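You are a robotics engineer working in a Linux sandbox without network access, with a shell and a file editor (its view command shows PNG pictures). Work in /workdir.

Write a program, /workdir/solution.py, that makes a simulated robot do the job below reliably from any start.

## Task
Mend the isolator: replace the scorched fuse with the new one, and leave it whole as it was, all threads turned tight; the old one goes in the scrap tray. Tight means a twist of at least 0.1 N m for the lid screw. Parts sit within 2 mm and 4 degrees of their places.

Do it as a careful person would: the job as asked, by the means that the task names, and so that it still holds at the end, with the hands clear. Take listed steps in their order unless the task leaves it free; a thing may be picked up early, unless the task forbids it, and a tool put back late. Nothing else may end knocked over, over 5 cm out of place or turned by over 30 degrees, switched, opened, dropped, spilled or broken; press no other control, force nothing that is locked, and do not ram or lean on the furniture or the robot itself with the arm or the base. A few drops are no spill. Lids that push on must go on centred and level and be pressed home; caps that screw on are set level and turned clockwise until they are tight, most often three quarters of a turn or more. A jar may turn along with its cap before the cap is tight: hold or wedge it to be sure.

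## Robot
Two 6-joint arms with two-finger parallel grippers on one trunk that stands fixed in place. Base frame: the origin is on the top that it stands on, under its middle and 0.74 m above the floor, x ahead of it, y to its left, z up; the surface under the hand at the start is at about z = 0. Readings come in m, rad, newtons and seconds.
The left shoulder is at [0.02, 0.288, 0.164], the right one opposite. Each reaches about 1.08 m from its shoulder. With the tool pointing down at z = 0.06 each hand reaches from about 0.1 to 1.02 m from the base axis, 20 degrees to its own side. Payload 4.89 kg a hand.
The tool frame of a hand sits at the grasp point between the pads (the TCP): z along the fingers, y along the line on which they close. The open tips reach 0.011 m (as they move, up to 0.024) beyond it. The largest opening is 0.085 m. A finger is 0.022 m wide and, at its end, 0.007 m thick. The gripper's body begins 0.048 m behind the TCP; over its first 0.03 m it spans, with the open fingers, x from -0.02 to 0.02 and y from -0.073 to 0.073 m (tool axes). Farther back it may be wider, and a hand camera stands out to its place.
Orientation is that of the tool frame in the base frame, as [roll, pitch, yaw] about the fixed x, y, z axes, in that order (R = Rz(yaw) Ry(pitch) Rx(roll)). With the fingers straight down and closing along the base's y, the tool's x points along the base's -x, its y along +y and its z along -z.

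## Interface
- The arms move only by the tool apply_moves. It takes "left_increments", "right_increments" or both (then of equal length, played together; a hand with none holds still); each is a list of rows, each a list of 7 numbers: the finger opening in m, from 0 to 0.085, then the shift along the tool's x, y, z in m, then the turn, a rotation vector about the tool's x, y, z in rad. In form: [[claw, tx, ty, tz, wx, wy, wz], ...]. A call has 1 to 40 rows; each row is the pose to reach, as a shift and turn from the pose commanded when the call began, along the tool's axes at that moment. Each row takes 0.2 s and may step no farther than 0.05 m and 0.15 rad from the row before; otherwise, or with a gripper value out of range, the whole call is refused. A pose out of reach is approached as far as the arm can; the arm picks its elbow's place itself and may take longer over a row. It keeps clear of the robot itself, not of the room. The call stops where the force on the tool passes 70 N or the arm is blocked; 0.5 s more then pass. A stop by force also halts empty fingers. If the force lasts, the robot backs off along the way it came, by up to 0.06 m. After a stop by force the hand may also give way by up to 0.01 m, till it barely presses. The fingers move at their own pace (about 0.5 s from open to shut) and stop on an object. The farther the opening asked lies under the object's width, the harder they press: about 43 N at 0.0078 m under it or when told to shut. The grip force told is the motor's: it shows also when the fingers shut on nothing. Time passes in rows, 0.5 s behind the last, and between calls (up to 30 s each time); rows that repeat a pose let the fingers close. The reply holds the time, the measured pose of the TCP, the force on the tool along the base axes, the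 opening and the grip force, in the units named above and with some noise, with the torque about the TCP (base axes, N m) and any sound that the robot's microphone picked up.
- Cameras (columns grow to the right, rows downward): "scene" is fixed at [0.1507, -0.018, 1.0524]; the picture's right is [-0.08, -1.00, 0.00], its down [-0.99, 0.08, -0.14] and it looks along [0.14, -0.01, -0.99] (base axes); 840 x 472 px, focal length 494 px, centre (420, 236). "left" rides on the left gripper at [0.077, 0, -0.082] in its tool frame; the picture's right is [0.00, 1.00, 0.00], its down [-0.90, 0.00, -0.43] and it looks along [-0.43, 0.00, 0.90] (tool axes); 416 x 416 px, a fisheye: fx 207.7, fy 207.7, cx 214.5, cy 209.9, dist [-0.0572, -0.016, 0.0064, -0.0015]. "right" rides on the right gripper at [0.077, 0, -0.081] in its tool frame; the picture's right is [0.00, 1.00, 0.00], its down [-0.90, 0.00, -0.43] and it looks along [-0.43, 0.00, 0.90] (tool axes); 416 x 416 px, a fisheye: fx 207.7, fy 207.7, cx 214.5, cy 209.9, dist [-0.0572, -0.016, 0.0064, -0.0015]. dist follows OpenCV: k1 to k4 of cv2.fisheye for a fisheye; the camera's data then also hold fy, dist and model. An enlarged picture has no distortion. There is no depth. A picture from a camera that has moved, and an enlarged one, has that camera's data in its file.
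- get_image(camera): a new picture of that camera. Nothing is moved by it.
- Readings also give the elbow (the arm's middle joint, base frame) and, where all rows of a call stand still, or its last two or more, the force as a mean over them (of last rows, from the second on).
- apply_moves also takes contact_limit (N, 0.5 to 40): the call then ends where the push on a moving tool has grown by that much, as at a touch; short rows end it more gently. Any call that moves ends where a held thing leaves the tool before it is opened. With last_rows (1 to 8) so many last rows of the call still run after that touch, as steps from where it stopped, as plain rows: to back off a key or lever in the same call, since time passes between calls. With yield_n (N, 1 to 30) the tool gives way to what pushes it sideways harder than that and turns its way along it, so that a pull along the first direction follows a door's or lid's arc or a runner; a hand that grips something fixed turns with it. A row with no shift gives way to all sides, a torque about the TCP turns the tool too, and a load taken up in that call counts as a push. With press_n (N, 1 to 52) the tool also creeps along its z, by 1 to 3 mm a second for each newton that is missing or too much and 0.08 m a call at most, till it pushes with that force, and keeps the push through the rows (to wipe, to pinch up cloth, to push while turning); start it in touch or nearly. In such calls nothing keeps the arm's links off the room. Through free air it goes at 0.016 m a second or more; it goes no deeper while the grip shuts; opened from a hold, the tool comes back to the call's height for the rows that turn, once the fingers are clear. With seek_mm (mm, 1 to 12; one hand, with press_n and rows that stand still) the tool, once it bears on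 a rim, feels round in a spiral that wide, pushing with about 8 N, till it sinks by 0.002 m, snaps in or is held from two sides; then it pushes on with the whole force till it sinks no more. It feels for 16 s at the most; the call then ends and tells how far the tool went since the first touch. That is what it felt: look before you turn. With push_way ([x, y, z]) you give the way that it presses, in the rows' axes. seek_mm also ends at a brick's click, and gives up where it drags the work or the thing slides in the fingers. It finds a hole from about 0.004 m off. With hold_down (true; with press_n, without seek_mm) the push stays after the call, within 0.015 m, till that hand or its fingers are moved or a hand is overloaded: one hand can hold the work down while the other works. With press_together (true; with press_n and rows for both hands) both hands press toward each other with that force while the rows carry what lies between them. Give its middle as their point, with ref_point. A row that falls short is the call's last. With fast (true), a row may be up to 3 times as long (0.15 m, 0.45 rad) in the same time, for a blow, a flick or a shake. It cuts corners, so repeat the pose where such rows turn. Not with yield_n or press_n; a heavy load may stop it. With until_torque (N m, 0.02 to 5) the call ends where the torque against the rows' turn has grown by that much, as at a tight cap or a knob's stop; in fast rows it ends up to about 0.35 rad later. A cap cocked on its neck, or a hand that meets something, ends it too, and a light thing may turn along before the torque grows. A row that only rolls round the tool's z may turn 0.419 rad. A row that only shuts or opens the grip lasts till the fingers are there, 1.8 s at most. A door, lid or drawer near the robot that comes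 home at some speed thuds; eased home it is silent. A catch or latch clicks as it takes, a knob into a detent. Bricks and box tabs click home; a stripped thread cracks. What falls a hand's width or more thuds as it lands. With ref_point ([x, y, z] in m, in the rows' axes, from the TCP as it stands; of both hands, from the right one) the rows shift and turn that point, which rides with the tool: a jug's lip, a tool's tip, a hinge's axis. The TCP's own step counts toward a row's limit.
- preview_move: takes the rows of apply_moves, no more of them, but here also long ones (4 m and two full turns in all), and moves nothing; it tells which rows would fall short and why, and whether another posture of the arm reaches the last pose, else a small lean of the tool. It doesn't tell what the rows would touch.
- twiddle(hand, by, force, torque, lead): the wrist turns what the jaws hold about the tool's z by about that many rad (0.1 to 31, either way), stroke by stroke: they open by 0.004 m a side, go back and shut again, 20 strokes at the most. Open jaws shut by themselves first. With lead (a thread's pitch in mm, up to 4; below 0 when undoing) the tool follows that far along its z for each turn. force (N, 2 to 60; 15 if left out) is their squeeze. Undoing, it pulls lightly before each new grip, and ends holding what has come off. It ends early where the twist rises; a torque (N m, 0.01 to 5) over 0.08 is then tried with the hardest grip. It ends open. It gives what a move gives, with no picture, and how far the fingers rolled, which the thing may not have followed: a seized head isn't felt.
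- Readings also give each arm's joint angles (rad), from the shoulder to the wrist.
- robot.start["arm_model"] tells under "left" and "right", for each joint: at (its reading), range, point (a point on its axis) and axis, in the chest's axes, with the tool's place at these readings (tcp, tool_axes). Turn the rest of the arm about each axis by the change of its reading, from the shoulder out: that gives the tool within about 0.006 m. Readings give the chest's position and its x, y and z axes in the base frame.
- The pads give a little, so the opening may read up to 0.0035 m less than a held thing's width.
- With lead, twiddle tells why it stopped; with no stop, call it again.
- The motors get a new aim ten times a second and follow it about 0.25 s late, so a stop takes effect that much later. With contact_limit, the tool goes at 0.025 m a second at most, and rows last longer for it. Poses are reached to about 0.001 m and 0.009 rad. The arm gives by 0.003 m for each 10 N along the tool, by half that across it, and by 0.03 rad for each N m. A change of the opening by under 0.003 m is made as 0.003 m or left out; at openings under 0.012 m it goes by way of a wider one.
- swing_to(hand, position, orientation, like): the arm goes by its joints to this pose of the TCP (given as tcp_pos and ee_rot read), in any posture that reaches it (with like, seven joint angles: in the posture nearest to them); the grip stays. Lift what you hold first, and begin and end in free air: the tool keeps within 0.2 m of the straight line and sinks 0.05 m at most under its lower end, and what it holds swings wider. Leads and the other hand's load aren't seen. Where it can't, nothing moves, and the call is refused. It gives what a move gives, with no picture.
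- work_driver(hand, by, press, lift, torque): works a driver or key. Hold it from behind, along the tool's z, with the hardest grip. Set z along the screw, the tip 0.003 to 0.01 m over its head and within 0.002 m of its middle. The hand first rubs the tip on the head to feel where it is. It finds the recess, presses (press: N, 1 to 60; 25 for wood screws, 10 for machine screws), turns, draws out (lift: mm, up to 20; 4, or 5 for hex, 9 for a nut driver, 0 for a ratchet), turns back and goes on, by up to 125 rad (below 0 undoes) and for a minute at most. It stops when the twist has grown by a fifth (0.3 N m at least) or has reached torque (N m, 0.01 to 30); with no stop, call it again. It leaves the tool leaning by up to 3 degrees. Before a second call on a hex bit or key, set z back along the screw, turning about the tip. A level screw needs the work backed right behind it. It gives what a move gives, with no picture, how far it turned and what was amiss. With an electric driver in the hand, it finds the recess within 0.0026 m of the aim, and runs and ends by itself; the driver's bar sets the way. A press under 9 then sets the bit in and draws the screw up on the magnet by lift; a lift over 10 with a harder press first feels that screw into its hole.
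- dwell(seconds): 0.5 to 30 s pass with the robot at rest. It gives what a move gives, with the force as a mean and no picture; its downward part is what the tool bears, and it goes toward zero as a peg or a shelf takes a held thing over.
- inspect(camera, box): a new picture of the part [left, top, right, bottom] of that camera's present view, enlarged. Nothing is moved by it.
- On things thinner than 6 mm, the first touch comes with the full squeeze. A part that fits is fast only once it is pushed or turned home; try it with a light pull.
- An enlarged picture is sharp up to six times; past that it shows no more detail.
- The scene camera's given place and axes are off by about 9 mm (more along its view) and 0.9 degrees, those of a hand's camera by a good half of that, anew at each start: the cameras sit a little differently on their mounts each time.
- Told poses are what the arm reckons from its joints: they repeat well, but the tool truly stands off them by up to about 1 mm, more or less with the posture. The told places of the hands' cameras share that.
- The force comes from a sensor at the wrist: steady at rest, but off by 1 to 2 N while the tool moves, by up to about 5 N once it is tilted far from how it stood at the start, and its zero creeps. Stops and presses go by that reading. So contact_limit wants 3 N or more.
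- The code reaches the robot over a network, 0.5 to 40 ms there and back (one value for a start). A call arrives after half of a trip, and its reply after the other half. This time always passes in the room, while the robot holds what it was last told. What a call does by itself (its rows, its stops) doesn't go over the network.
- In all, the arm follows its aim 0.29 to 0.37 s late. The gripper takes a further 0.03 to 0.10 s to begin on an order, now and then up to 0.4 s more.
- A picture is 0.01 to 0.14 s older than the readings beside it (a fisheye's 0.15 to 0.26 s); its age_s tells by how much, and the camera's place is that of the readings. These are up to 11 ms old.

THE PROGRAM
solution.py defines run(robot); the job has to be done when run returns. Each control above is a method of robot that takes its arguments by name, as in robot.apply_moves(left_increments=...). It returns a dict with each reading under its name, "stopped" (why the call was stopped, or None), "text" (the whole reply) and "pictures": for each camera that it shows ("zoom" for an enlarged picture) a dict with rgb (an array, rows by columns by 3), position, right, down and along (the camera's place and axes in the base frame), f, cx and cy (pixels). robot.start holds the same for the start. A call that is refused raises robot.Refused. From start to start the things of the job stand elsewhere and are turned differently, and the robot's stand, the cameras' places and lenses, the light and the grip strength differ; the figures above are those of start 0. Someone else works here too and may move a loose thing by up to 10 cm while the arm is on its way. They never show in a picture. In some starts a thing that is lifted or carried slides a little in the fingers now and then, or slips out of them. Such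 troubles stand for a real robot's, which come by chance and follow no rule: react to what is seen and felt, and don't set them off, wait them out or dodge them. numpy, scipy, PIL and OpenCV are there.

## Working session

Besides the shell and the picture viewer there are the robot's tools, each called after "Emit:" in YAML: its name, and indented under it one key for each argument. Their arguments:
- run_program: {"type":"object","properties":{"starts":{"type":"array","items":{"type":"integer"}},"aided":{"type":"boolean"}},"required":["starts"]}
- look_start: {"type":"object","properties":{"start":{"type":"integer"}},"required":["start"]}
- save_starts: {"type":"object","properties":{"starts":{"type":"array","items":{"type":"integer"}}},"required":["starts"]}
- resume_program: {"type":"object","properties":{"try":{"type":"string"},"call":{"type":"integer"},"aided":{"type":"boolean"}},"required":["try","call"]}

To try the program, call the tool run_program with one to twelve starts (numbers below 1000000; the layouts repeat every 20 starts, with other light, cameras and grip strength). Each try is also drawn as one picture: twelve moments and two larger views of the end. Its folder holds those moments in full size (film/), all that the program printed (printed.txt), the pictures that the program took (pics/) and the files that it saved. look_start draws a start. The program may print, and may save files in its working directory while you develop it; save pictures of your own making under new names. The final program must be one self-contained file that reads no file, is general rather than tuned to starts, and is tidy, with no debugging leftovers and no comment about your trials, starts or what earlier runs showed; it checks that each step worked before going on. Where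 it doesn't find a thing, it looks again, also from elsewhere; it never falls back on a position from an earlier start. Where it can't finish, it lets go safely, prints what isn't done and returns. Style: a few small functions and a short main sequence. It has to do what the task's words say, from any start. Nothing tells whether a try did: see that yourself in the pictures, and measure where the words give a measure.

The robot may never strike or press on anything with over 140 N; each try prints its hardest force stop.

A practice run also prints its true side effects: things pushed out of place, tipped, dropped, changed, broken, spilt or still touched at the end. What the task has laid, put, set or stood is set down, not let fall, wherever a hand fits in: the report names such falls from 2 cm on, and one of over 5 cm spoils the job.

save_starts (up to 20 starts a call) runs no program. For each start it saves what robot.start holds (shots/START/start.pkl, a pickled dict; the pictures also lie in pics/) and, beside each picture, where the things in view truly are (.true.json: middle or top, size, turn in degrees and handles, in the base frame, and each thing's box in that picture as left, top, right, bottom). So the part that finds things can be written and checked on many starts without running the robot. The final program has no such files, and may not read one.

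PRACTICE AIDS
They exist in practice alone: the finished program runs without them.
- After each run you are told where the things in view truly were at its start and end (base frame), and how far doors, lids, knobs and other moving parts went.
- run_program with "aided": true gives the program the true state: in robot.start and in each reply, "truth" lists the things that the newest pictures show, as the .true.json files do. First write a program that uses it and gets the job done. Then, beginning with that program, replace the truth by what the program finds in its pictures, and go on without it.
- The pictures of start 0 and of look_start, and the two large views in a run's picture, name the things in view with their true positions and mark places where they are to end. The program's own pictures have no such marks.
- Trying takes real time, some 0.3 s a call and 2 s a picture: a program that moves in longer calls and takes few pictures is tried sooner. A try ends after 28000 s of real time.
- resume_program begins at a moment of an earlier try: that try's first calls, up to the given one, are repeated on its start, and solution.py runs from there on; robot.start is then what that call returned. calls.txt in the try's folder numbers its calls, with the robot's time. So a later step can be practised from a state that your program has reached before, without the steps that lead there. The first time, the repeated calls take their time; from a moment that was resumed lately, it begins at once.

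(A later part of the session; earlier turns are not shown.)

```bash
cd /workdir; sed -n 1,520p solution.py
```

```text
"""Mend the isolator: swap its scorched fuse for the new one and close it up again."""
from collections import namedtuple
from functools import cached_property

import cv2
import numpy as np
from numpy.linalg import inv, norm
from scipy.optimize import least_squares
from scipy.spatial import ConvexHull
from scipy.spatial.transform import Rotation

UP = np.array([0., 0., 1.])


class Failed(Exception):
    """A step that could not be done."""


# ---------------------------------------------------------------- poses (4 x 4 matrices)

def at(x=0., y=0., z=0., yaw=0.):
    return spin(0, 0, yaw, (x, y, z))


def spin(wx, wy, wz, shift=(0, 0, 0)):
    pose = np.eye(4)
    pose[:3, :3], pose[:3, 3] = Rotation.from_rotvec([wx, wy, wz]).as_matrix(), shift
    return pose


def down(x, y, z, yaw=0., lean=0.):
    """Fingers down; the camera looks along yaw, and a negative lean lowers it."""
    return at(x, y, z, yaw) @ spin(0, np.pi + lean, 0)


def raised(pose, height):
    return at(z=height) @ pose


def carry(pose, points):
    return np.asarray(points, float) @ pose[:3, :3].T + pose[:3, 3]


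def rotvec(pose):
    return Rotation.from_matrix(pose[:3, :3]).as_rotvec()


def heading(pose):
    """Yaw of a level part or of a tool that leans about its closing axis."""
    return np.arctan2(-pose[0, 1], pose[1, 1])


def wrap(angle):
    return (angle + np.pi) % (2 * np.pi) - np.pi


def apart(a, b):
    return norm(a[:2, 3] - b[:2, 3])


# ---------------------------------------------------------------- the things of the job

def both(half, middle=0.):
    return middle - half, middle + half


def cuboid(x, y, z):
    return np.array([(a, b, c) for a in x for b in y for c in z], float)


def post(radius, z, x=0., y=0.):
    angles = np.arange(24) * np.pi / 12
    return np.array([(x + radius * np.cos(a), y + radius * np.sin(a), c) for a in angles for c in z])


def roller(radius, x):
    return post(radius, x)[:, ::-1] + UP * 0.011


def rounded(half_x, half_y, z, radius):
    ball = np.array([v for v in np.ndindex(3, 3, 3) if v != (1, 1, 1)]) - 1.
    core = cuboid(both(half_x - radius), both(half_y - radius), (z[0] + radius, z[1] - radius))
    points = (core[:, None] + radius * ball / norm(ball, axis=1, keepdims=True)).reshape(-1, 3)
    return points[ConvexHull(points).vertices]


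class Part:
    """A thing of the job, with its foot at the origin.

    patches: its shape, as coloured convex bodies, later ones in front
    marks, hues: the colours that it is known by when it stands, and when it has fallen
    topples: other attitudes that it can be in
    grips: poses of the tool; widths: between the fingers, along its x, along its y and from below
    home: its place in the isolator; lead: how deep it goes in; snaps: whether it needs a firm push
    """

    def __init__(self, name, patches, period=np.pi, marks=None, hues=None, topples=(),
                 grips=(), widths=(), home=None, lead=0., snaps=False):
        self.name, self.patches, self.period = name, patches, period
        self.marks, self.hues = marks or patches, hues or patches
        self.grips, self.widths, self.home, self.lead, self.snaps = grips, widths, home, lead, snaps
        self.corners = np.vstack([points for _, points in patches])
        low, high = self.corners.min(axis=0), self.corners.max(axis=0)
        self.middle, self.half = (low + high) / 2, (high - low) / 2
        self.attitudes = [np.eye(4)] + [self.resting(turn) for turn in topples]
        border = np.array([v for v in np.ndindex(5, 5) if {0, 4} & set(v)]) / 2 - 1
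        heights = self.marks[0][1][:, 2]
        self.rise = np.ptp(heights) / 2
        self.ring = np.c_[border * (self.half[:2] + 0.006), np.full(len(border), heights.min() + self.rise)]
        self.spots, random = [], np.random.default_rng(0)
        for colour, points in self.marks:
            a, b = points[random.integers(len(points), size=(2, 24))]
            inside = a + (b - a) * random.random((24, 1))
            self.spots.append((colour, 0.85 * inside + 0.15 * points.mean(axis=0)))

    def resting(self, turn):
        """The turned part on the mat, with its middle over the origin."""
        return at(*-carry(turn, self.middle)[:2], -carry(turn, self.corners)[:, 2].min()) @ turn

    def turned_like(self, pose, other):
        """Of the poses that look the same as this one, the one that is turned least from the other."""
        twins = [pose @ at(yaw=yaw) for yaw in np.arange(0, 6, self.period)]
        return min(twins, key=lambda twin: norm(rotvec(inv(other) @ twin)))

    def width(self, grip):
        return self.widths[2 if grip[2, 2] > 0.35 else np.abs(grip[:2, 1]).argmax()]

    def opening(self, grip):
        return min(self.width(grip) + (0.028 if self is DRIVER else 0.014), 0.085)

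    def bounds(self, margin=0.):
        return cuboid(*(both(half + margin, middle) for half, middle in zip(self.half, self.middle)))


def pinches(x, z, yaw=0., leans=(0,)):
    """Grips from both sides, with the lowest corner of the fingertips at that height."""
    return [down(x, 0, z + 0.011 * abs(np.sin(lean)), yaw + turn, lean) @ at(z=-0.024)
            for turn in (0, np.pi) for lean in leans]


def fuse(name, patches, body, hues):
    marks = [('other', roller(0.011, (-0.029, -0.005))), ('other', roller(0.011, (0.005, 0.029))), *body]
    leans = 0, 0.3, -0.3, 0.55, -0.55, 0.8
    grips = pinches(0, 0.0025, 0, leans) + pinches(0, -0.002, np.pi / 2, leans)
    return Part(name, patches, marks=marks, hues=hues, grips=grips,
                widths=(0.057, 0.022), home=at(-0.03, 0, 0.0165), lead=0.012, snaps=True)


SLANTS = 0.8, -0.8, 1.05, -1.05, 1.45
LID = Part('lid', [('dark', cuboid(both(0.1), both(0.055), (0.006, 0.01))),
                   ('pale', cuboid(both(0.0427, -0.02), both(0.0112, 0.034), [0.01])),
                   ('yellow', cuboid(both(0.0502, -0.02), both(0.0112, -0.036), [0.01]))], 2 * np.pi,
           grips=pinches(-0.01, 0.011), widths=(0, 0.012), home=at(z=0.046), lead=0.014)
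PLUG = Part('plug', [('orange', rounded(0.017, 0.024, (0.0273, 0.0317), 0.001)),
                     ('orange', rounded(0.0111, 0.018, (0, 0.03), 0.0038)),
                     ('orange', rounded(0.008, 0.0197, (0.03, 0.054), 0.003))],
            topples=[spin(np.pi / 2, 0, 0), spin(0, np.pi / 2, 0)],
            grips=pinches(0, 0.034, np.pi / 2, (0, *SLANTS)) + pinches(0, 0.034, 0, SLANTS),
            widths=(0.016, 0.039), home=at(0.048, 0, 0.03), lead=0.025, snaps=True)
GUARD = Part('guard', [('yellow', cuboid(both(0.0435), both(half, side * middle), z))
                       for side in (1, -1) for half, middle, z in
                       ((0.009, 0.0287, (0, 0.0045)), (0.001, 0.0208, (0, 0.014)), (0.011, 0.0108, (0.0115, 0.014)))],
             marks=[('yellow', cuboid(both(0.0435), both(0.0377), (0, 0.0045)))],
             topples=[spin(0, 1.2, 0), spin(0, np.pi, 0)],
             grips=pinches(0, 0.0023) + pinches(0, 0.003, 0, (0.5, -0.5, 0.8))
             + [at(yaw=end) @ spin(0, np.pi, 0) @ down(0.02, 0, -0.003, 0, 1.05) @ at(z=-0.0145) for end in (0, np.pi)],
             widths=(0.087, 0.044, 0.075), home=at(-0.03, 0, 0.03), lead=0.012)
NEW_FUSE = fuse('new fuse', [('other', roller(0.0108, (0.005, 0.0286))), ('green', roller(0.0106, both(0.005))),
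                             ('pale', roller(0.0108, (-0.0286, -0.005)))],
                [('pale', roller(0.0105, (-0.014, -0.005))), ('pale', roller(0.0105, (0.005, 0.014)))],
                [('white', roller(0.0105, (-0.014, -0.005))), ('white', roller(0.0105, (0.005, 0.014))),
                 ('lime', roller(0.0105, both(0.005))), ('other', roller(0.0105, both(0.0286)))])
OLD_FUSE = fuse('scorched fuse', [('other', roller(0.0108, both(0.0286)))], [('other', roller(0.0105, both(0.006)))],
                [('brown', roller(0.0105, (-0.0286, -0.005))), ('brown', roller(0.0105, (0.005, 0.0286))),
                 ('black', roller(0.0105, both(0.005)))])
BOX = Part('isolator', [('other', cuboid(both(0.122), both(0.0624), (0, 0.006))),
                        ('other', cuboid(both(0.0995), both(0.0546), (0.006, 0.052)))], 2 * np.pi,
           marks=[('other', cuboid(both(0.0995), both(0.0546), (0, 0.052))),
                  ('dark', cuboid(both(0.012, 0.048), both(0.02), [0.035])),
                  ('orange', cuboid(both(0.007, -0.046), both(0.005, -0.067), [0.033])),
                  ('red', cuboid(both(0.006, 0.048), both(0.005, -0.067), [0.033]))])
LID_AFAR = Part('lid, with or without the isolator under it', BOX.patches, 2 * np.pi,
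                marks=[('other', cuboid(both(0.1), both(0.055), (-0.046, 0.01))), *LID.patches[:2],
                       ('cream', LID.patches[2][1])])
TRAY = Part('scrap tray', [('red', rounded(0.0655, 0.0505, (0, 0.022), 0.003))])
BLOCK = Part('tool block', [('orange', cuboid(both(0.0525), both(0.035), (0, 0.07)))])
DRIVER = Part('screwdriver', [('blue', rounded(0.021, 0.021, (0.113, 0.22), 0.006))],
              grips=[down(0, 0, 0.186, quarter * np.pi / 2, -lean) @ at(z=-0.008)
                     for quarter in range(4) for lean in (0.26, 0.45, 0.6, 0.75)],
              widths=(0.042, 0.042), home=at(z=0.006))
DOCK = Part('screwdriver in its block', BLOCK.patches + [('blue', carry(DRIVER.home, DRIVER.patches[0][1]))])
SCREW_X, LID_TOP = 0.088, 0.056
BIT = [('black', post(0.0032, (0.014, 0.06))), ('black', np.vstack([post(0.0025, (0.005, 0.015)), [0, 0, 0]]))]


# ---------------------------------------------------------------- seeing

# For each colour, the mix of red, green and blue that falls where a patch of it ends.
CONTRAST = {'orange': (1, -1, 0), 'red': (1, -1, 0), 'yellow': (0.5, 0.5, -1), 'blue': (-0.5, -0.5, 1),
            'pale': (1, 0, 0), 'dark': (0.5, -1, 0), 'other': (1, -1.5, 0.5), 'black': (-0.2, -0.2, -0.6),
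            'green': (-1, 1.5, -0.5)}
GRID = np.stack(np.meshgrid(np.arange(-0.05, 0.8, 0.005), np.arange(-0.75, 0.6, 0.005), 0., indexing='ij'), -1)[:, :, 0]


def ramp(value, low, high):
    return np.clip((value - low) / (high - low), 0, 1)


def sample(image, pixels, outside=0.):
    flat = pixels.reshape(-1, 2).astype(np.float32)
    flat = np.pad(flat, ((0, 1024 - len(flat) % 1024), (0, 0))).reshape(-1, 1024, 2)
    values = cv2.remap(image, flat, None, cv2.INTER_LINEAR, borderValue=outside)
    return values.ravel()[:pixels.size // 2].reshape(pixels.shape[:-1])


def camera_pose(data):
    return np.vstack([np.c_[data['right'], data['down'], data['along'], data['position']], [0, 0, 0, 1]])


def project(lens, points):
    """Pixels of points given in the camera's frame."""
    x, y, z = np.moveaxis(points, -1, 0)
    scale = 1 / np.maximum(z, 0.01)
    if lens.get('model') == 'fisheye':
        radius = np.hypot(x, y) + 1e-9
        angle = np.arctan2(radius, z)
        scale = angle * np.polyval([*lens['dist'][::-1], 1], angle ** 2) / radius
    return np.stack([lens['f'] * x * scale + lens['cx'], lens.get('fy', lens['f']) * y * scale + lens['cy']], -1)


class Picture:
    """A hand camera's picture, placed by the hand's pose and the camera's measured mounting error."""

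    def __init__(self, data, hand_pose, gap, mount):
        self.data = data
        self.rgb = cv2.GaussianBlur(data['rgb'].astype(np.float32), (0, 0), 0.7)
        self.told = camera_pose(data)
        self.to_camera = inv(self.told @ mount)
        self.clear = np.zeros(self.rgb.shape[:2], np.float32)
        self.clear[3:-3, 3:-3] = 1
        for sign in (1, -1):
            finger = cuboid(both(0.012), both(0.005, sign * (gap / 2 + 0.005)), (-0.03, 0.026 - 1.8 * gap ** 2))
            knuckle = cuboid(both(0.016), both(0.0165, sign * (gap / 2 + 0.0185)), (-0.06, -0.012))
            self.cover(carry(hand_pose, finger))
            self.cover(carry(hand_pose, knuckle))
        self.cover(carry(hand_pose, cuboid((-0.1, 0.02), both(0.075), (-0.065, -0.035))))

    def cover(self, points):
        cv2.fillConvexPoly(self.clear, cv2.convexHull(self.project(points).astype(np.int32)), 0)

    def project(self, points):
        return project(self.data, carry(self.to_camera, points))

    @cached_property
    def colours(self):
        """How much each pixel is of each colour, from 0 to 1."""
        red, green, blue = np.moveaxis(np.log(self.rgb + 8), -1, 0)
        warm, cool, light = red - green, blue - green, np.log(self.rgb.max(axis=2) + 8)
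        mat = ramp(-warm, 0.17, 0.3) * ramp(-cool, -0.1, 0.03)
        on_mat = mat > 0.5
        light -= np.median(light[on_mat]) if on_mat.mean() > 0.05 else np.log(135)
        tint = red - blue - (np.median((red - blue)[on_mat]) if on_mat.mean() > 0.05 else -0.3)
        sunny = ramp(-np.abs(warm - 0.07), -0.28, -0.16)
        grey = ramp(-np.hypot(warm, cool), -0.3, -0.15)
        return {'green': mat, 'other': 1 - mat,
                'orange': ramp(warm, 0.17, 0.3) * ramp(-cool, 0.08, 0.2),
                'red': ramp(warm, 0.45, 0.7) * ramp(cool, -0.35, -0.2),
                'yellow': sunny * ramp(-cool, 0.25, 0.45),
                'cream': sunny * ramp(-cool, 0.06, 0.2),
                'blue': ramp(cool, 0.12, 0.3) * ramp(-warm, 0, 0.15),
                'pale': grey * ramp(light, -0.05, 0.2),
                'dark': grey * ramp(-light, -0.25, -0.05) * ramp(light, -1.2, -0.9),
                'black': ramp(-light, 0.5, 0.8),
                'white': grey * ramp(light, 0.2, 0.55),
                'lime': ramp(-warm, 0.3, 0.5) * ramp(-cool, 0.3, 0.42),
                'brown': ramp(-np.abs(tint - 0.57), -0.27, -0.15) * ramp(-light, -0.4, -0.2) * (1 - mat)}

    def likeness(self, colour, points, unseen=0.4):
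        image = self.colours[colour] * self.clear + unseen * (1 - self.clear)
        return sample(image.astype(np.float32), self.project(points), unseen)

    def flattened(self, pose, half):
        """The brightness over a square that lies round the origin of a pose."""
        steps = np.arange(-half, half, 0.0001)
        return sample(self.rgb[..., 0], self.project(carry(pose, np.stack(np.meshgrid(steps, steps, 0.), -1)[:, :, 0])))

    def pixels_per_metre(self, point):
        return self.data['f'] / norm(carry(self.to_camera, point))


def placed(poses, points):
    return points @ poses[:, :3, :3].transpose(0, 2, 1) + poses[:, None, :3, 3]


def search(picture, part, poses):
    """Score many poses of a part at once: its colours have to be where it is, and to end round its outline."""
    score = np.ones(len(poses))
    for colour, points in part.spots:
        score *= 0.1 + 0.9 * picture.likeness(colour, placed(poses, points)).mean(axis=1)
    ring = placed(poses, part.ring)
    far = ((ring - ring.mean(axis=1, keepdims=True)) * (ring - picture.told[:3, 3]))[..., :2].sum(axis=2) > 0
    ring[..., 2] += np.where(far, part.rise, -part.rise)
    return score ** (1 / len(part.spots)) * (1 - picture.likeness(part.marks[0][0], ring).mean(axis=1))


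def lattice(centre, span, step, yaws, heights=(0,)):
    """Level poses round a centre pose."""
    offsets = np.arange(-round(span / step), round(span / step) + 1) * step
    places = np.stack(np.meshgrid(offsets, offsets, heights), -1).reshape(-1, 3) + centre[:3, 3]
    return spread(places, [at(yaw=yaw) @ centre for yaw in yaws])


def spread(places, turns):
    poses = np.tile(np.array(turns), (len(places), 1, 1))
    poses[:, :3, 3] = np.repeat(places, len(turns), axis=0)
    return poses


def best_of(pictures, part, poses):
    """The pose that suits the pictures best, and its best score in any one of them."""
    chunks = np.array_split(poses, len(poses) // 20000 + 1)
    scores = np.array([np.concatenate([search(picture, part, chunk) for chunk in chunks]) for picture in pictures])
    best = (scores.mean(axis=0) + scores.max(axis=0)).argmax()
    return poses[best], scores[:, best].max()


def detect(pictures, part, height):
    """The likeliest level pose of a part anywhere on the mat, and its score."""
    colour, points = part.marks[-1]
    key, circle, found = points.mean(axis=0), post(1, [0])[::2], []
    for picture in pictures:
        places = GRID.reshape(-1, 3) + UP * (height + key[2])
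        places = places[picture.likeness(colour, places[:, None] + 0.002 * circle, 0).mean(axis=1) > 0.4]
        surround = places[:, None] + (norm(part.half[:2]) + 0.03) * circle
        places = places[picture.likeness('green', surround).mean(axis=1) > 0.3]
        if len(places):
            poses = spread(places, [at(yaw=yaw) for yaw in np.arange(0, part.period, np.pi / 24)]) @ at(*-key)
            poses = lattice(best_of([picture], part, poses)[0], 0.02, 0.005, np.radians(np.arange(-16, 17, 4)))
            found.append(lattice(best_of([picture], part, poses)[0], 0.006, 0.002, np.radians(np.arange(-4, 5, 2))))
    return best_of(pictures, part, np.concatenate(found)) if found else (None, 0.)


def outlines(picture, patches, pose):
    """For each convex patch: its colour, and the visible points of its outline with their normals in the picture."""
    hulls = [picture.project(carry(pose, points)).astype(np.float32) for _, points in patches]
    for index, (colour, points) in enumerate(patches):
        order = cv2.convexHull(hulls[index], returnPoints=False).ravel()
        corners = hulls[index][np.r_[order, order[0]]]
        length = np.r_[0, np.cumsum(norm(np.diff(corners, axis=0), axis=1))]
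        marks = np.linspace(0, length[-1], int(np.clip(length[-1] / 5, 16, 120)), endpoint=False) + 0.5
        rim = np.stack([np.interp(marks, length, axis) for axis in points[np.r_[order, order[0]]].T], 1)
        along = np.diff(corners, axis=0)[np.minimum(np.searchsorted(length, marks) - 1, len(order) - 1)]
        normals = along[:, ::-1] * [1, -1] / (norm(along, axis=1, keepdims=True) + 1e-9)
        free = picture.clear.copy()
        for other, (tint, _) in enumerate(patches):
            if other > index or (other < index and tint == colour):
                cv2.fillConvexPoly(free, cv2.convexHull(hulls[other].round().astype(np.int32)), 0)
        seen = sample(free, picture.project(carry(pose, rim)) + 2 * normals) > 0.99
        if colour in CONTRAST:
            yield colour, rim[seen], normals[seen]


def edges(picture, patches, pose, reach):
    """Outline points, normals, and where along each normal the picture has the edge (nan: nowhere within reach)."""
    steps = np.arange(-round(2 * reach) - 2, round(2 * reach) + 3) / 2
    found = [(np.zeros((0, 3)), np.zeros((0, 2)), np.zeros(0))]
    for colour, rim, normals in outlines(picture, patches, pose):
        if not len(rim):
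            continue
        pixels = picture.project(carry(pose, rim))
        across = pixels[:, None] + steps[:, None] * normals[:, None]
        profile = sample(picture.rgb @ np.float32(CONTRAST[colour]), across, np.nan)
        fall = np.nan_to_num(profile[:, :-2] - profile[:, 2:])
        peaks = (fall[:, 1:-1] >= fall[:, :-2]) & (fall[:, 1:-1] > fall[:, 2:])
        best = np.argmax(peaks * fall[:, 1:-1] * np.exp(-0.7 * (steps[2:-2] / reach) ** 2), axis=1)
        before, peak, after = (fall[np.arange(len(best)), best + k] for k in range(3))
        offset = steps[2:-2][best] + 0.25 * (before - after) / np.minimum(before - 2 * peak + after, -1e-6)
        offset[(peak < 2.5) | ~peaks[np.arange(len(best)), best]] = np.nan
        found.append((rim, normals, (pixels * normals).sum(1) + offset))
    return [np.concatenate(column) for column in zip(*found)]


def misfit(picture, pose, rim, normals, goal):
    return np.nan_to_num((picture.project(carry(pose, rim)) * normals).sum(1) - goal, nan=99.)


def sharpest(picture, part, poses):
    """Of poses round the middle one, the index of that whose colours and outline suit the picture best."""
    middle, falls = poses[len(poses) // 2], [np.zeros((len(poses), 1))]
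    step = max(1., 0.0012 * picture.pixels_per_metre(carry(middle, part.middle)))
    for colour, rim, normals in outlines(picture, part.patches, middle):
        image = cv2.GaussianBlur(picture.rgb @ np.float32(CONTRAST[colour]), (0, 0), step / 2)
        pixels = picture.project(placed(poses, rim))
        falls.append(sample(image, pixels - step * normals, np.nan) - sample(image, pixels + step * normals, np.nan))
    crisp = np.tanh(np.nan_to_num(np.hstack(falls)).clip(0) / 20).mean(axis=1)
    return (search(picture, part, poses) * (0.1 + crisp)).argmax()


def agreement(picture, patches, pose):
    """The share of the outline that lies on edges, in the direction where it is least."""
    within = max(1.2, 0.0006 * picture.pixels_per_metre(carry(pose, patches[0][1].mean(axis=0))))
    rim, normals, goal = edges(picture, patches, pose, 2 * within)
    good = normals[np.abs(misfit(picture, pose, rim, normals, goal)) < within]
    return np.linalg.eigvals(inv(normals.T @ normals + np.eye(2)) @ good.T @ good).real.min()


def fit(picture, patches, place, slack, reach=0.003):
    """The pose, made by place() of some numbers near zero, that lays the outline on the picture's edges.

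    Each number is drawn toward zero as by one pixel's misfit where it is as large as its slack."""
    numbers = np.zeros(len(slack))
    scale = picture.pixels_per_metre(carry(place(numbers), patches[0][1].mean(axis=0)))
    for share in (1, 0.7, 0.4, 0.25):
        width = max(reach * share * scale, 2.5)
        matches = edges(picture, patches, place(numbers), width)

        def errors(values):
            error = misfit(picture, place(values * slack), *matches)[np.isfinite(matches[2])]
            return np.r_[error, values]
        numbers = least_squares(errors, numbers / slack, loss='cauchy', f_scale=width / 4, max_nfev=20).x * slack
    return place(numbers)


def locate(picture, part, guess, span, heights=(0,), tilt=1e-5):
    """The pose of a resting part near a guess."""
    poses = lattice(guess, span, 0.002, np.arange(-8, 9) * min(0.002 / part.half.max(), 0.03), heights)
    near = poses[sharpest(picture, part, poses)] @ at(*part.middle)
    slack = np.array([0.005, 0.005, 0.005 if len(heights) > 1 else 1e-6, tilt, tilt, 0.1])
    return fit(picture, part.patches, lambda n: near @ spin(*n[3:], n[:3]) @ at(*-part.middle), slack)


def overlap(pictures, patches, poses, size=128):
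    """Score poses, up to 1, by how well the patches cover their colours and how little of these lies round them."""
    colours = sorted({colour for colour, _ in patches})
    votes, area = np.zeros((len(colours), len(poses))), np.full((len(colours), len(poses)), 10.)
    for picture in pictures:
        for row, colour in enumerate(colours):
            match, clear = (cv2.resize(np.float32(image), (size, size), interpolation=cv2.INTER_AREA).ravel()
                            for image in (picture.colours[colour] * picture.clear, picture.clear))
            shapes = [(picture.project(placed(poses, points)) + 0.5) * size / len(picture.rgb) - 0.5
                      for tint, points in patches if tint == colour]
            shapes = [np.int32(16 * shape - 8 * np.sign(shape - shape.mean(axis=1, keepdims=True))) for shape in shapes]
            for index, group in enumerate(zip(*shapes)):
                mask = np.zeros((size, size), np.float32)
                for shape in group:
                    cv2.fillConvexPoly(mask, cv2.convexHull(shape), 1, shift=4)
                inside, halo = mask.ravel(), (cv2.dilate(mask, np.ones((7, 7))) - mask).ravel()
                votes[row, index] += inside @ match - (halo @ match) * (colour != 'other')
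                area[row, index] += inside @ (0.7 * clear + 0.3)
    return np.prod(0.02 + (votes / area).clip(0), axis=0) ** (1 / len(colours))


def locate_fallen(pictures, part, last, span):
    """The pose, in any attitude, of a part that came down within the span of a pose, and its score."""
    random, found, centre = np.random.default_rng(0), [], carry(last, part.middle)[:2]
    corners = np.vstack([part.corners, [0, 0, 0]]) - part.middle

    def poses(numbers, attitude):
        result = np.tile(np.eye(4), (len(numbers), 1, 1))
        result[:, :3, :3] = Rotation.from_euler('xyz', numbers[:, 3:]).as_matrix() @ attitude[:3, :3]
        result[:, :3, 3] = np.c_[numbers[:, :2], numbers[:, 2] - placed(result, corners)[..., 2].min(axis=1)]
        return result @ at(*-part.middle)
    for attitude in part.attitudes:
        numbers = random.normal(size=(3000, 6)) * random.choice([0.15, 0.4, 1], (3000, 1))
        numbers = numbers * [span, span, 0, 0.1, 0.1, 2] + [*centre, 0, 0, 0, heading(last)]
        numbers[:, 2] = random.uniform(-0.02, 0.06, 3000)
        for step in np.geomspace(0.008, 0.0004, 24):
            numbers[:, :3] = numbers[:, :3].clip([*centre - 2 * span, 0], [*centre + 2 * span, 0.07])
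            scores = overlap(pictures, part.hues, poses(numbers, attitude)) - numbers[:, 2]
            scores -= 0.03 * norm(numbers[:, 3:5], axis=1) + 0.03 * norm(numbers[:, :2] - centre, axis=1) / span
            order = np.argsort(-scores)[:24]
            best = poses(numbers[order], attitude)[0], scores[order[0]]
            changes = random.normal(size=(288, 6)) * step * np.r_[1, 1, 2, [1.5 / part.half.max()] * 3]
            changes *= random.random((288, 6)) < 0.6
            numbers = np.vstack([numbers[order], numbers[order].repeat(12, axis=0) + changes])
        found.append(best)
    return max(found, key=lambda result: result[1])


def calibrate(views, part, pose):
    """The camera's mounting error, from pictures of one resting part taken from all sides."""
    level, matches = [*pose[:2, 3], heading(pose)], []
    guesses = lattice(pose, 0.03, 0.003, np.radians([-4, -2, 0, 2, 4]), (-0.012, 0, 0.012))
    for picture in views:
        near = locate(picture, part, best_of([picture], part, guesses)[0], 0.008, np.arange(-2, 3) * 0.006)
        matches.append(edges(picture, part.patches, near, 2.5))

    def errors(n):
        for picture in views:
            picture.to_camera = inv(picture.told @ spin(*n[3:6], n[6:9]))
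        place = at(n[0], n[1], pose[2, 3], n[2])
        found = [misfit(picture, place, *match)[np.isfinite(match[2])] for picture, match in zip(views, matches)]
        return np.r_[np.concatenate(found), n[3:6] / 0.02, n[6:9] / 0.01]
    result = least_squares(errors, [*level, 0, 0, 0, 0, 0, 0], x_scale='jac', loss='soft_l1')
    result = least_squares(errors, result.x, x_scale='jac', loss='cauchy', f_scale=0.6)
    n = result.x
    return spin(*n[3:6], n[6:9]), at(n[0], n[1], pose[2, 3], n[2]), np.median(np.abs(result.fun))


# ---------------------------------------------------------------- arms

WRIST = (0, 0, -0.242)
Shape = namedtuple('Shape', 'swing roll balls leeway')


def arm_shape(side, pose):
    """Swing angle, wrist roll, link spheres and the joints' leeway (a length) at a tool pose; None if out of reach."""
    base, z = np.array([0.06, -0.42 * side, 0.164]), pose[:3, 2]
    wrist = carry(pose, WRIST)
    dx, dy, _ = wrist - base
    if np.hypot(dx, dy) < 0.14:
        return None
    swing = np.arctan2(dy, dx) - side * np.arcsin(0.134 / np.hypot(dx, dy))
    out = np.array([np.cos(swing), np.sin(swing), 0])
    inward = side * np.cross(UP, out)
    link = -side * np.cross(inward, z)
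    link /= max(norm(link), 1e-6)
    knuckle = wrist - 0.1 * link
    fore = knuckle - 0.127 * inward
    reach, rise = (fore - base) @ out, (fore - base)[2]
```

```bash
cd /workdir; sed -n 520,1000p solution.py
```

```text
    reach, rise = (fore - base) @ out, (fore - base)[2]
    span = np.hypot(reach, rise)
    if not 0.14 < span < 0.8:
        return None
    pitch = np.arctan2(rise, reach) + np.arccos((0.425 ** 2 + span ** 2 - 0.392 ** 2) / (0.85 * span))
    elbow = base + 0.425 * (np.cos(pitch) * out + np.sin(pitch) * UP)
    upper_arm, forearm = np.linspace(base, elbow, 7) + 0.145 * inward, np.linspace(elbow, fore, 7)
    centres = np.vstack([base, upper_arm, forearm, knuckle, wrist])
    roll = np.arctan2(pose[:3, 0] @ np.cross(z, link), -pose[:3, 0] @ link)
    leeway = min(0.2 * (3.05 - abs(roll)), np.hypot(dx, dy) - 0.16, span - 0.16, 0.8 - span)
    return Shape(swing, roll, np.c_[centres, np.full(len(centres), 0.065)], leeway)


GRIPPER = np.array([[0, 0.035, -0.06, 0.033], [0, -0.035, -0.06, 0.033], [0, 0, -0.11, 0.047],
                    [0, 0, -0.175, 0.05], [0.08, 0, -0.095, 0.032]])
POST = (at(-0.025, 0, 0.5), np.array([0.095, 0.04, 0.5]))


def box_distance(points, pose, half):
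    outside = np.abs(carry(inv(pose), points)) - half
    return norm(np.maximum(outside, 0), axis=1) + np.minimum(outside.max(axis=1), 0)


class Hand:
    """One arm with its gripper and camera."""

    def __init__(self, robot, name):
        self.robot, self.name = robot, name
        self.side = 1 if name == 'right' else -1
        self.claw, self.tare, self.dipped = 0.085, 0., None
        self.mount = np.eye(4)
        self.load, self.hold, self.bias, self.heard = None, np.eye(4), np.eye(4), ''
        self.read(robot.start)
        self.lens = robot.start['pictures'][name]
        self.camera = inv(self.pose) @ camera_pose(self.lens)

    def read(self, reply):
        self.pose = np.eye(4)
        self.pose[:3, :3] = Rotation.from_euler('xyz', reply[self.name + '_ee_rot']).as_matrix()
        self.pose[:3, 3] = reply[self.name + '_tcp_pos']
        self.weight, self.twist = -reply[self.name + '_ft_force'][2], reply[self.name + '_moment'][2]
        self.gap = reply[self.name + '_finger_gap']
        self.stopped = reply['stopped']
        self.heard += ' '.join(line for line in reply['text'].splitlines() if 'heard' in line)

    @property
    def held(self):
        """The pose of the load."""
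        return self.pose @ self.hold

    @property
    def slipped(self):
        return self.load and self.gap < self.load.width(inv(self.hold)) - 0.006

    def extras(self):
        """Spheres for the fingers and the load, in the tool's frame."""
        balls = [[0, sign * (self.gap / 2 + 0.005), z, 0.013] for sign in (1, -1) for z in (0.011, -0.015)]
        if self.load:
            points = np.vstack([self.load.ring, self.load.bounds(), [0, 0, 0]])
            balls += list(np.c_[carry(self.hold, points), np.zeros(len(points))])
        return np.array(balls)

    def rows(self, poses):
        steps = [inv(self.pose) @ pose for pose in poses]
        return {self.name + '_increments': [[self.claw, *map(float, s[:3, 3]), *map(float, rotvec(s))] for s in steps]}

    def play(self, poses, **options):
        """Run through the poses, one row each; False if the call was stopped."""
        while poses:
            poses = [pose for pair in zip([self.pose] + poses, poses) for pose in line(*pair, 0.047)]
            self.read(self.robot.apply_moves(**self.rows(poses[:20]), **options))
            poses = poses[20:]
            if self.slipped or 'left the tool' in str(self.stopped):
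                raise Failed('something slipped out of the fingers')
            if self.stopped:
                return False
        return True

    def slide(self, goal, step=0.04, rest=0, **options):
        return self.play(line(self.pose, goal, step) + [goal] * rest, **options)

    def touch(self, goal, force, step=0.002):
        """Go slowly toward the goal; True if something is met on the way."""
        return not self.slide(goal, step, rest=1, contact_limit=force)

    def dwell(self, seconds):
        self.read(self.robot.dwell(seconds=seconds))

    def jaws(self, opening):
        self.claw = opening
        self.play([self.pose] * 3)

    def press(self, force, poses=None, **options):
        """Push the load straight down with that force, on the spot or all through the poses."""
        way = [float(v) for v in -self.pose[2, :3]]
        self.play(poses or [self.pose] * 7, press_n=force, push_way=way, **options)

    def settle(self, goal, point=(0, 0, 0), within=0.0003):
        """Go to the goal and correct until a point that rides with the tool is in place."""
        for _ in range(4):
            self.slide(goal, rest=1)
            if norm(carry(goal, point) - carry(self.pose, point)) < within:
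                break

    def wide(self):
        return Picture(self.robot.get_image(camera=self.name)['pictures'][self.name], self.pose, self.gap, self.mount)

    def zoom(self, points):
        """An enlarged picture that takes in the points."""
        pixels = project(self.lens, carry(inv(self.pose @ self.camera @ self.mount), points))
        half, centre = np.clip(np.ptp(pixels, axis=0).max() / 2, 33, 120), len(self.lens['rgb']) / 2
        middle = np.clip((pixels.min(axis=0) + pixels.max(axis=0)) / 2, half, 2 * centre - 1 - half)
        while norm(np.abs(middle - centre) + half) > 1.08 * centre:
            middle += 0.05 * (centre - middle)
        reply = self.robot.inspect(camera=self.name, box=[int(v) for v in (*(middle - half), *(middle + half))])
        return Picture(reply['pictures']['zoom'], self.pose, self.gap, self.mount)

    def load_picture(self):
        """A picture of the load, and the tool's pose as the camera has it at this short range."""
        picture = self.zoom(carry(self.held, self.load.bounds(0.008)))
        return picture, self.pose @ self.bias

    def note_look(self):
        """Note how the load looks right after it was gripped, while its hold is known."""
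        part, (picture, tool) = self.load, self.load_picture()
        seen = fit(picture, part.patches, lambda n: tool @ at(*n) @ self.hold, np.full(3, 0.001))
        if agreement(picture, part.patches, seen) > 0.55:
            self.bias = inv(self.pose) @ seen @ inv(self.hold)

    def gauge(self):
        """Look whether the load has slid or swivelled between the pads, and if so, measure how it sits now."""
        part, (picture, tool) = self.load, self.load_picture()
        pads, kept = tool @ at(z=0.008), tool @ self.hold

        def slid(pose, x, z, turn):
            return pads @ spin(0, turn, 0, (x, 0, z)) @ inv(pads) @ pose

        def fitted(start, slack):
            return fit(picture, part.patches, lambda n: slid(start, *n), np.array(slack))
        steps = (np.array(list(np.ndindex(13, 13, 13))) - 6) * [0.0015, 0.002, 0.03]
        grid = np.array([slid(kept, *step) for step in steps])
        sunk = [fitted(raised(kept, -drop), (0.0001, 0.002, 0.002)) for drop in (0, 0.004, 0.008, 0.012)]
        poses = [kept, *sunk, fitted(grid[sharpest(picture, part, grid)], (0.001, 0.001, 0.01))]
        scores = np.array([agreement(picture, part.patches, pose) for pose in poses]) - [0, 0.1, 0.12, 0.12, 0.15, 0.35]
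        self.hold = inv(tool) @ poses[scores.argmax()]


def line(start, goal, step=0.04):
    shift, turn = goal[:3, 3] - start[:3, 3], rotvec(inv(start) @ goal)
    count = int(max(norm(shift) / step, norm(turn) / 0.13)) + 1
    return [at(*shift * k) @ start @ spin(*turn * k) for k in np.arange(1, count + 1) / count]


def sweep(side, start, goal, bulge):
    """Rows that take the wrist to the goal, straight (bulge None) or round the arm's base, without winding it up."""
    base = np.array([0.06, -0.42 * side])
    ends = [complex(*(carry(pose, WRIST)[:2] - base)) for pose in (start, goal)]
    yaw = sum(arm_shape(side, goal)[:2]) - sum(arm_shape(side, start)[:2])
    yaw += wrap(heading(goal) - heading(start) - yaw)
    rest = rotvec(inv(at(yaw=yaw) @ start) @ goal)
    count = int(max((1.3 * abs(ends[1] - ends[0]) + 2 * (bulge or 0)) / 0.045, (abs(yaw) + norm(rest)) / 0.125)) + 1
    poses = []
    for k in np.arange(1, count + 1) / count:
        point = ends[0] + (ends[1] - ends[0]) * k
        if bulge is not None:
            point = ends[0] * (ends[1] / ends[0]) ** k
            point *= 1 + bulge * np.sin(np.pi * k) / abs(point)
        pose = at(z=(goal[2, 3] - start[2, 3]) * k, yaw=yaw * k) @ start @ spin(*rest * k)
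        poses.append(at(*(base + [point.real, point.imag] - carry(pose, WRIST)[:2])) @ pose)
    return poses


# ---------------------------------------------------------------- the bench and the ways across it

Way = namedtuple('Way', 'cost room rows')
HIGH = 0.37
LEAFLET_LEAN = (0.4, 0, 0)
UPPER_ARM_MARGIN = 0.018
REST = {'right': down(0.37, -0.3, HIGH), 'left': down(0.38, 0.47, HIGH)}


def distance_map(taken):
    return 0.005 * cv2.distanceTransform(np.uint8(1 - taken), cv2.DIST_L2, 5)


def on_map(image, points, outside=0.):
    return sample(image, (points[..., 1::-1] - GRID[0, 0, 1::-1]) / 0.005, outside)


class Bench:
    """The two hands and what is known of the things before them."""

    def __init__(self, robot):
        self.right, self.left = Hand(robot, 'right'), Hand(robot, 'left')
        self.where, self.fitted, self.fallen, self.barred = {}, {PLUG, LID, GUARD, OLD_FUSE}, None, []
        self.free = self.from_tall = np.ones(GRID.shape[:2], np.float32)

    def survey(self, shift=0.):
        """Look over the whole mat; notes its free part and where the tall leaflet stands."""
        pictures = []
        for y in sorted((-0.45, -0.15, 0.15), reverse=bool(self.right.pose[1, 3] > -0.15)):
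            self.travel(self.right, down(0.37 + shift / 2, y + shift, HIGH))
            pictures.append(self.right.wide())
        taken = np.uint8(np.max([picture.likeness('green', GRID, 0) for picture in pictures], axis=0) < 0.5)
        small, large = (cv2.getStructuringElement(cv2.MORPH_ELLIPSE, (size, size)) for size in (33, 49))
        tall = cv2.dilate(cv2.erode(taken, small), large) * taken * (GRID[..., 0] > 0.37)
        self.free, self.from_tall = distance_map(taken), distance_map(tall)
        return pictures

    def clearance(self, hand, pose, ignore=(), moving=False):
        """The least distance of an arm from all else; on the move, its fingers and load count too."""
        shape = arm_shape(hand.side, pose)
        if shape is None:
            return -1.
        tool = carry_balls(pose, np.vstack([GRIPPER, hand.extras()]))
        balls = np.vstack([tool if moving else tool[:len(GRIPPER)], shape.balls])
        centres, radii = balls[:, :3], balls[:, 3]
        from_leaflet = on_map(self.from_tall, centres - np.outer(centres[:, 2], LEAFLET_LEAN), 1.)
        gaps = [centres[:, 2], box_distance(centres, *POST), np.maximum(from_leaflet, centres[:, 2] - 0.27)]
        gaps += [box_distance(centres, place @ at(*part.middle), part.half)
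                 for part, place in self.where.items() if part not in ignore and part is not hand.load]
        other = self.left if hand is self.right else self.right
        other_arm = np.vstack([carry_balls(other.pose, GRIPPER), arm_shape(other.side, other.pose).balls])
        other_arm[len(GRIPPER):len(GRIPPER) + 8, 3] += UPPER_ARM_MARGIN
        from_itself = min(between(tool, shape.balls[:5]) - 0.025, shape.leeway)
        return min((np.min(gaps, axis=0) - radii).min(), between(balls, other_arm), from_itself)

    def best_way(self, hand, start, goal):
        """The shortest way that leaves room."""
        best = Way(np.inf, -1, [])
        for rows in sorted(ways(hand.side, start, goal), key=len):
            if len(rows) < best.cost:
                rooms = np.array([self.clearance(hand, pose, moving=True) for pose in rows])
                way = Way(len(rows) + (np.maximum(0.025 - rooms, 0) ** 2).sum() / 0.004 ** 2, rooms.min(), rows)
                best = min(best, way, key=lambda way: way.cost)
        return best

    def travel(self, hand, goal):
        """Go to the goal; where no direct way is free, by way of the hand's resting place."""
        way = self.best_way(hand, hand.pose, goal)
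        for like in (hand.pose, goal, REST[hand.name]):
            if way.room < 0:
                via = at(*(REST[hand.name] - like)[:3, 3]) @ like
                there, on = self.best_way(hand, hand.pose, via), self.best_way(hand, via, goal)
                detour = Way(there.cost + on.cost, min(there.room, on.room), there.rows + on.rows)
                way = min(way, detour, key=lambda way: way.cost)
        if way.room < -0.02 or not hand.play(way.rows + [goal]):
            raise Failed('the way is blocked')
        if norm(hand.pose[:3, 3] - goal[:3, 3]) > 0.003:
            hand.touch(goal, 10)
        if norm(hand.pose[:3, 3] - goal[:3, 3]) > 0.005:
            self.barred.append(goal)
            raise Failed('the arm does not get there')

    def ranked(self, hand, options, ignore=()):
        """Of options (cost, the tool poses it needs, value), the values of those with room for the arm, best first."""
        rooms = np.array([min(self.clearance(hand, pose, ignore) for pose in poses) for _, poses, _ in options])
        costs = [cost for cost, _, _ in options] + 5. * (rooms < 0) - 40 * np.minimum(rooms, 0.03)
        costs += [5 * sum(np.allclose(pose, barred, atol=0.04) for pose in poses for barred in self.barred)
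                  for _, poses, _ in options]
        order = np.argsort(costs, kind='stable')
        if not np.any(rooms > -0.008):
            raise Failed('there is no room for the arm')
        return [options[k][2] for k in order if rooms[k] > -0.008]

    def choose(self, hand, options, ignore=()):
        return self.ranked(hand, options, ignore)[0]


def ways(side, start, goal):
    """Lists of rows to the goal: up to some level, across and down."""
    for level in (0, 0.12, 0.17, 0.23, 0.3, HIGH, 0.45):
        over = [raised(pose, max(0, level - pose[2, 3])) for pose in (start, goal)]
        if all(arm_shape(side, pose) for pose in over) and not 0 < level <= min(start[2, 3], goal[2, 3]):
            for bulge in (None, 0, 0.06, 0.15):
                yield line(start, over[0]) + sweep(side, *over, bulge) + line(over[1], goal)


def carry_balls(pose, balls):
    return np.c_[carry(pose, balls[:, :3]), balls[:, 3]]


def between(balls, others):
    return (norm(balls[:, None, :3] - others[:, :3], axis=2) - balls[:, 3:] - others[:, 3]).min()


# ---------------------------------------------------------------- finding things

def note(bench, part, pose):
    """Record where a part rests; what is fitted in it goes along."""
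    if part is LID and LID in bench.fitted:
        part, pose = BOX, pose @ inv(LID.home)
    if part is DOCK:
        part, bench.where[DRIVER] = BLOCK, pose @ DRIVER.home
    bench.where[part] = pose
    if part is BOX:
        bench.where.update({inner: pose @ inner.home for inner in bench.fitted})


def landmark(bench, part):
    """What to look at to locate a part, and where that was seen last."""
    if part is BOX or part in bench.fitted:
        part = LID if LID in bench.fitted else BOX
    return part, bench.where.get(part)


def unmasked(hand, picture):
    """The picture without what the hand holds."""
    for _, points in hand.load.patches if hand.load else ():
        picture.cover(carry(hand.held, 1.1 * points - 0.1 * points.mean(axis=0)))
    return picture


def sight(bench, part):
    """Measure a resting part from where the right hand is; False if it is not about where it was."""
    hand, (mark, guess) = bench.right, landmark(bench, part)
    picture = unmasked(hand, hand.zoom(carry(guess, mark.bounds(0.012))))
    if mark is NEW_FUSE and (inv(guess) @ picture.told)[0, 3] > 0:
        guess = guess @ at(yaw=np.pi)
    pose = locate(picture, mark, guess, 0.012, tilt=0.02 if mark is DRIVER else 1e-5)
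    if search(picture, mark, pose[None])[0] < 0.2 or agreement(picture, mark.patches, pose) < 0.35:
        return False
    note(bench, mark, pose)
    return True


def spot(bench, part, pictures):
    """Search whole pictures for a part; False if none shows it."""
    mark, last = landmark(bench, part)
    if mark in (DRIVER, BLOCK) and bench.right.load is not DRIVER:
        mark = DOCK
    height = LID.home[2, 3] if mark in bench.fitted else 0
    pictures = [unmasked(bench.right, picture) for picture in pictures]
    pose, score = detect(pictures, LID_AFAR if mark is LID else mark, height)
    if score < 0.55:
        return False
    note(bench, mark, mark.turned_like(pose, at(yaw=-np.pi / 2) if last is None else last))
    return True


def seek(bench, part, pictures=None):
    """Look for a part in the pictures or round the hand, then over the whole mat from other places."""
    if not spot(bench, part, pictures or [bench.right.wide()]):
        if not any(spot(bench, part, bench.survey(shift)) for shift in (-0.1, 0.07, 0)):
            raise Failed(f'the {part.name} is not to be seen')


def visit(bench, part, view):
    """Bring the right hand to the pose that view() gives for the part's place, and measure the part from there."""
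    for _ in range(5):
        place = bench.where[part]
        bench.travel(bench.right, view(place))
        if not sight(bench, part):
            seek(bench, part)
        elif apart(place, bench.where[part]) < 0.008:
            return bench.where[part]
    if part.grips and part not in bench.fitted:
        bench.fallen = part
    raise Failed(f'the {part.name} is not to be made out')


def views_round(bench, part, span):
    """Pictures from three sides of the place where a part was last."""
    hand, (x, y), pictures = bench.right, bench.where[part][:2, 3], []
    hand.claw, z = 0.085, 0.14 + 0.75 * span
    for roll in (1.7, 0, -1.7):
        yaw = np.arctan2(y + 0.42, x - 0.06) + roll - 0.3
        poses = [down(x, y, z + extra, yaw + turn)
                 for extra in (0, 0.05, 0.1, 0.18) for turn in (0, 0.4, -0.4, 0.8, -0.8)]
        bench.travel(hand, bench.choose(hand, [(3 * pose[2, 3], [pose], pose) for pose in poses]))
        pictures.append(hand.zoom(post(norm(part.half) + span, (0.02, 0.05), x, y)))
    return pictures


def find_fallen(bench, part):
    """Look for a part that has left the fingers: close by, then farther round, then all over the mat."""
    near = True
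    for _ in range(5):
        last, span = bench.where[part], 0.04 if near else 0.12
        pose, score = locate_fallen(views_round(bench, part, span), part, last, span)
        if score > 0.4:
            bench.where[part] = part.turned_like(pose, last)
            if near and apart(pose, last) < 0.035:
                return bench.where[part]
        elif not near:
            seek(bench, part)
        near = score > 0.4 or not near
    raise Failed(f'the fallen {part.name} is not to be made out')


def measure_camera(bench):
    """Find how the right camera sits on its mount, from four sides of the lid."""
    hand = bench.right
    sides = (2.4, 0.19, 0, 0.02), (0.8, 0.3, 0.12, 0), (-0.8, 0.3, -0.12, 0), (-2.4, 0.19, 0, 0.02)
    for _ in range(3):
        pictures = bench.survey()
        for part in (LID, DRIVER):
            seek(bench, part, pictures)
        lid, views = bench.where[LID], []
        for roll, z, side, ahead in sides:
            yaw = arm_shape(1, down(*lid[:2, 3], z)).swing + roll
            poses = [at(*lid[:2, 3], z + extra, yaw) @ down(ahead, side * sign, 0)
                     for extra in (0, 0.06, 0.12) for sign in (1, -1)]
            bench.travel(hand, bench.choose(hand, [(3 * pose[2, 3], [pose], pose) for pose in poses]))
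            views.append(hand.zoom(carry(lid, LID.ring)))
        mount, lid, error = calibrate(views, LID, lid)
        if error < 0.6:
            hand.mount = mount
            return note(bench, LID, lid)
    raise Failed('the camera could not be measured in')


def get_ready(bench):
    for hand in (bench.left, bench.right):
        hand.slide(raised(hand.pose, HIGH - hand.pose[2, 3]))
    bench.travel(bench.left, REST['left'])
    measure_camera(bench)
    pictures = bench.survey()
    for part in (DRIVER, TRAY, NEW_FUSE):
        seek(bench, part, pictures)


# ---------------------------------------------------------------- taking and placing

NUDGES = (0, 0), (0, 0), (0.0012, 0), (-0.0012, 0), (0, 0.0012), (0, -0.0012)


def strain(pose):
    """How far from an easy posture a pose of the right hand is."""
    shape = arm_shape(1, pose)
    return 0.1 * abs(shape.roll if shape else np.pi) + 2 * (1 + pose[2, 2])


def plain(part, grip):
    """Whether a grip is the one that the part is best worked with."""
    axis = 1 if part is DRIVER else 0
    return abs(grip[:3, axis] @ part.grips[0][:3, axis]) > 0.97 and grip[2, 2] < 0


def from_above(tool):
    return tool[2, 2] < -0.42 and abs(tool[2, 1]) < 0.6


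def best_attitude(part, grip):
    """The most upright attitude in which a part that is held so can be set down."""
    attitudes = [attitude @ at(yaw=turn) for attitude in part.attitudes for turn in (0, np.pi)]
    return max(attitudes, key=lambda attitude: from_above(attitude @ grip) * (2 + attitude[2, 2]))


def best_grip(bench, part, place, tried=()):
    """The grip that leaves the arm room here and in the isolator, and is least like those tried in vain."""
    options = []
    for grip in part.grips:
        tool = place @ grip
        poses = [tool @ at(z=-0.11), tool, raised(tool, 0.08)]
        if part in (LID, GUARD, PLUG) and plain(part, grip) and part is not bench.fallen:
            poses.append(bench.where[BOX] @ part.home @ grip)
        cost = strain(tool) + 0.7 * (not plain(part, grip)) + 3 * (1 - best_attitude(part, grip)[2, 2])
        cost += sum(0.4 * abs(tool[:3, 1] @ other[:3, 1]) + 0.1 * np.trace(tool[:3, :3].T @ other[:3, :3])
                    for other in tried if apart(place, other) < 0.03)
        if from_above(tool) and (plain(part, grip) or part not in bench.fitted):
            options.append((cost + 0.3 * tool[1, 0] * (part is OLD_FUSE), poses, grip))
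    return bench.choose(bench.right, options, [part])


def best_place(bench, places, ignore=()):
    """Of places for the load, the one that suits the arm best."""
    tool = inv(bench.right.hold)
    return bench.choose(bench.right, [(strain(place @ tool), [place @ tool], place) for place in places], ignore)


def pinch(bench, part, grip):
    """Go in along the fingers and close them on a part; False if they meet something or do not find it."""
    hand, goal = bench.right, bench.where[part] @ grip
    hand.claw = part.opening(grip)
    hand.settle(goal @ at(z=-0.035 - 0.025 * (part is DRIVER)))
    hand.tare = hand.weight
    if hand.touch(goal, 6, 0.003):
        hand.slide(hand.pose @ at(z=-0.0015))
    x, _, z = (inv(hand.pose) @ goal)[:3, 3]
    if z < 0.006:
```

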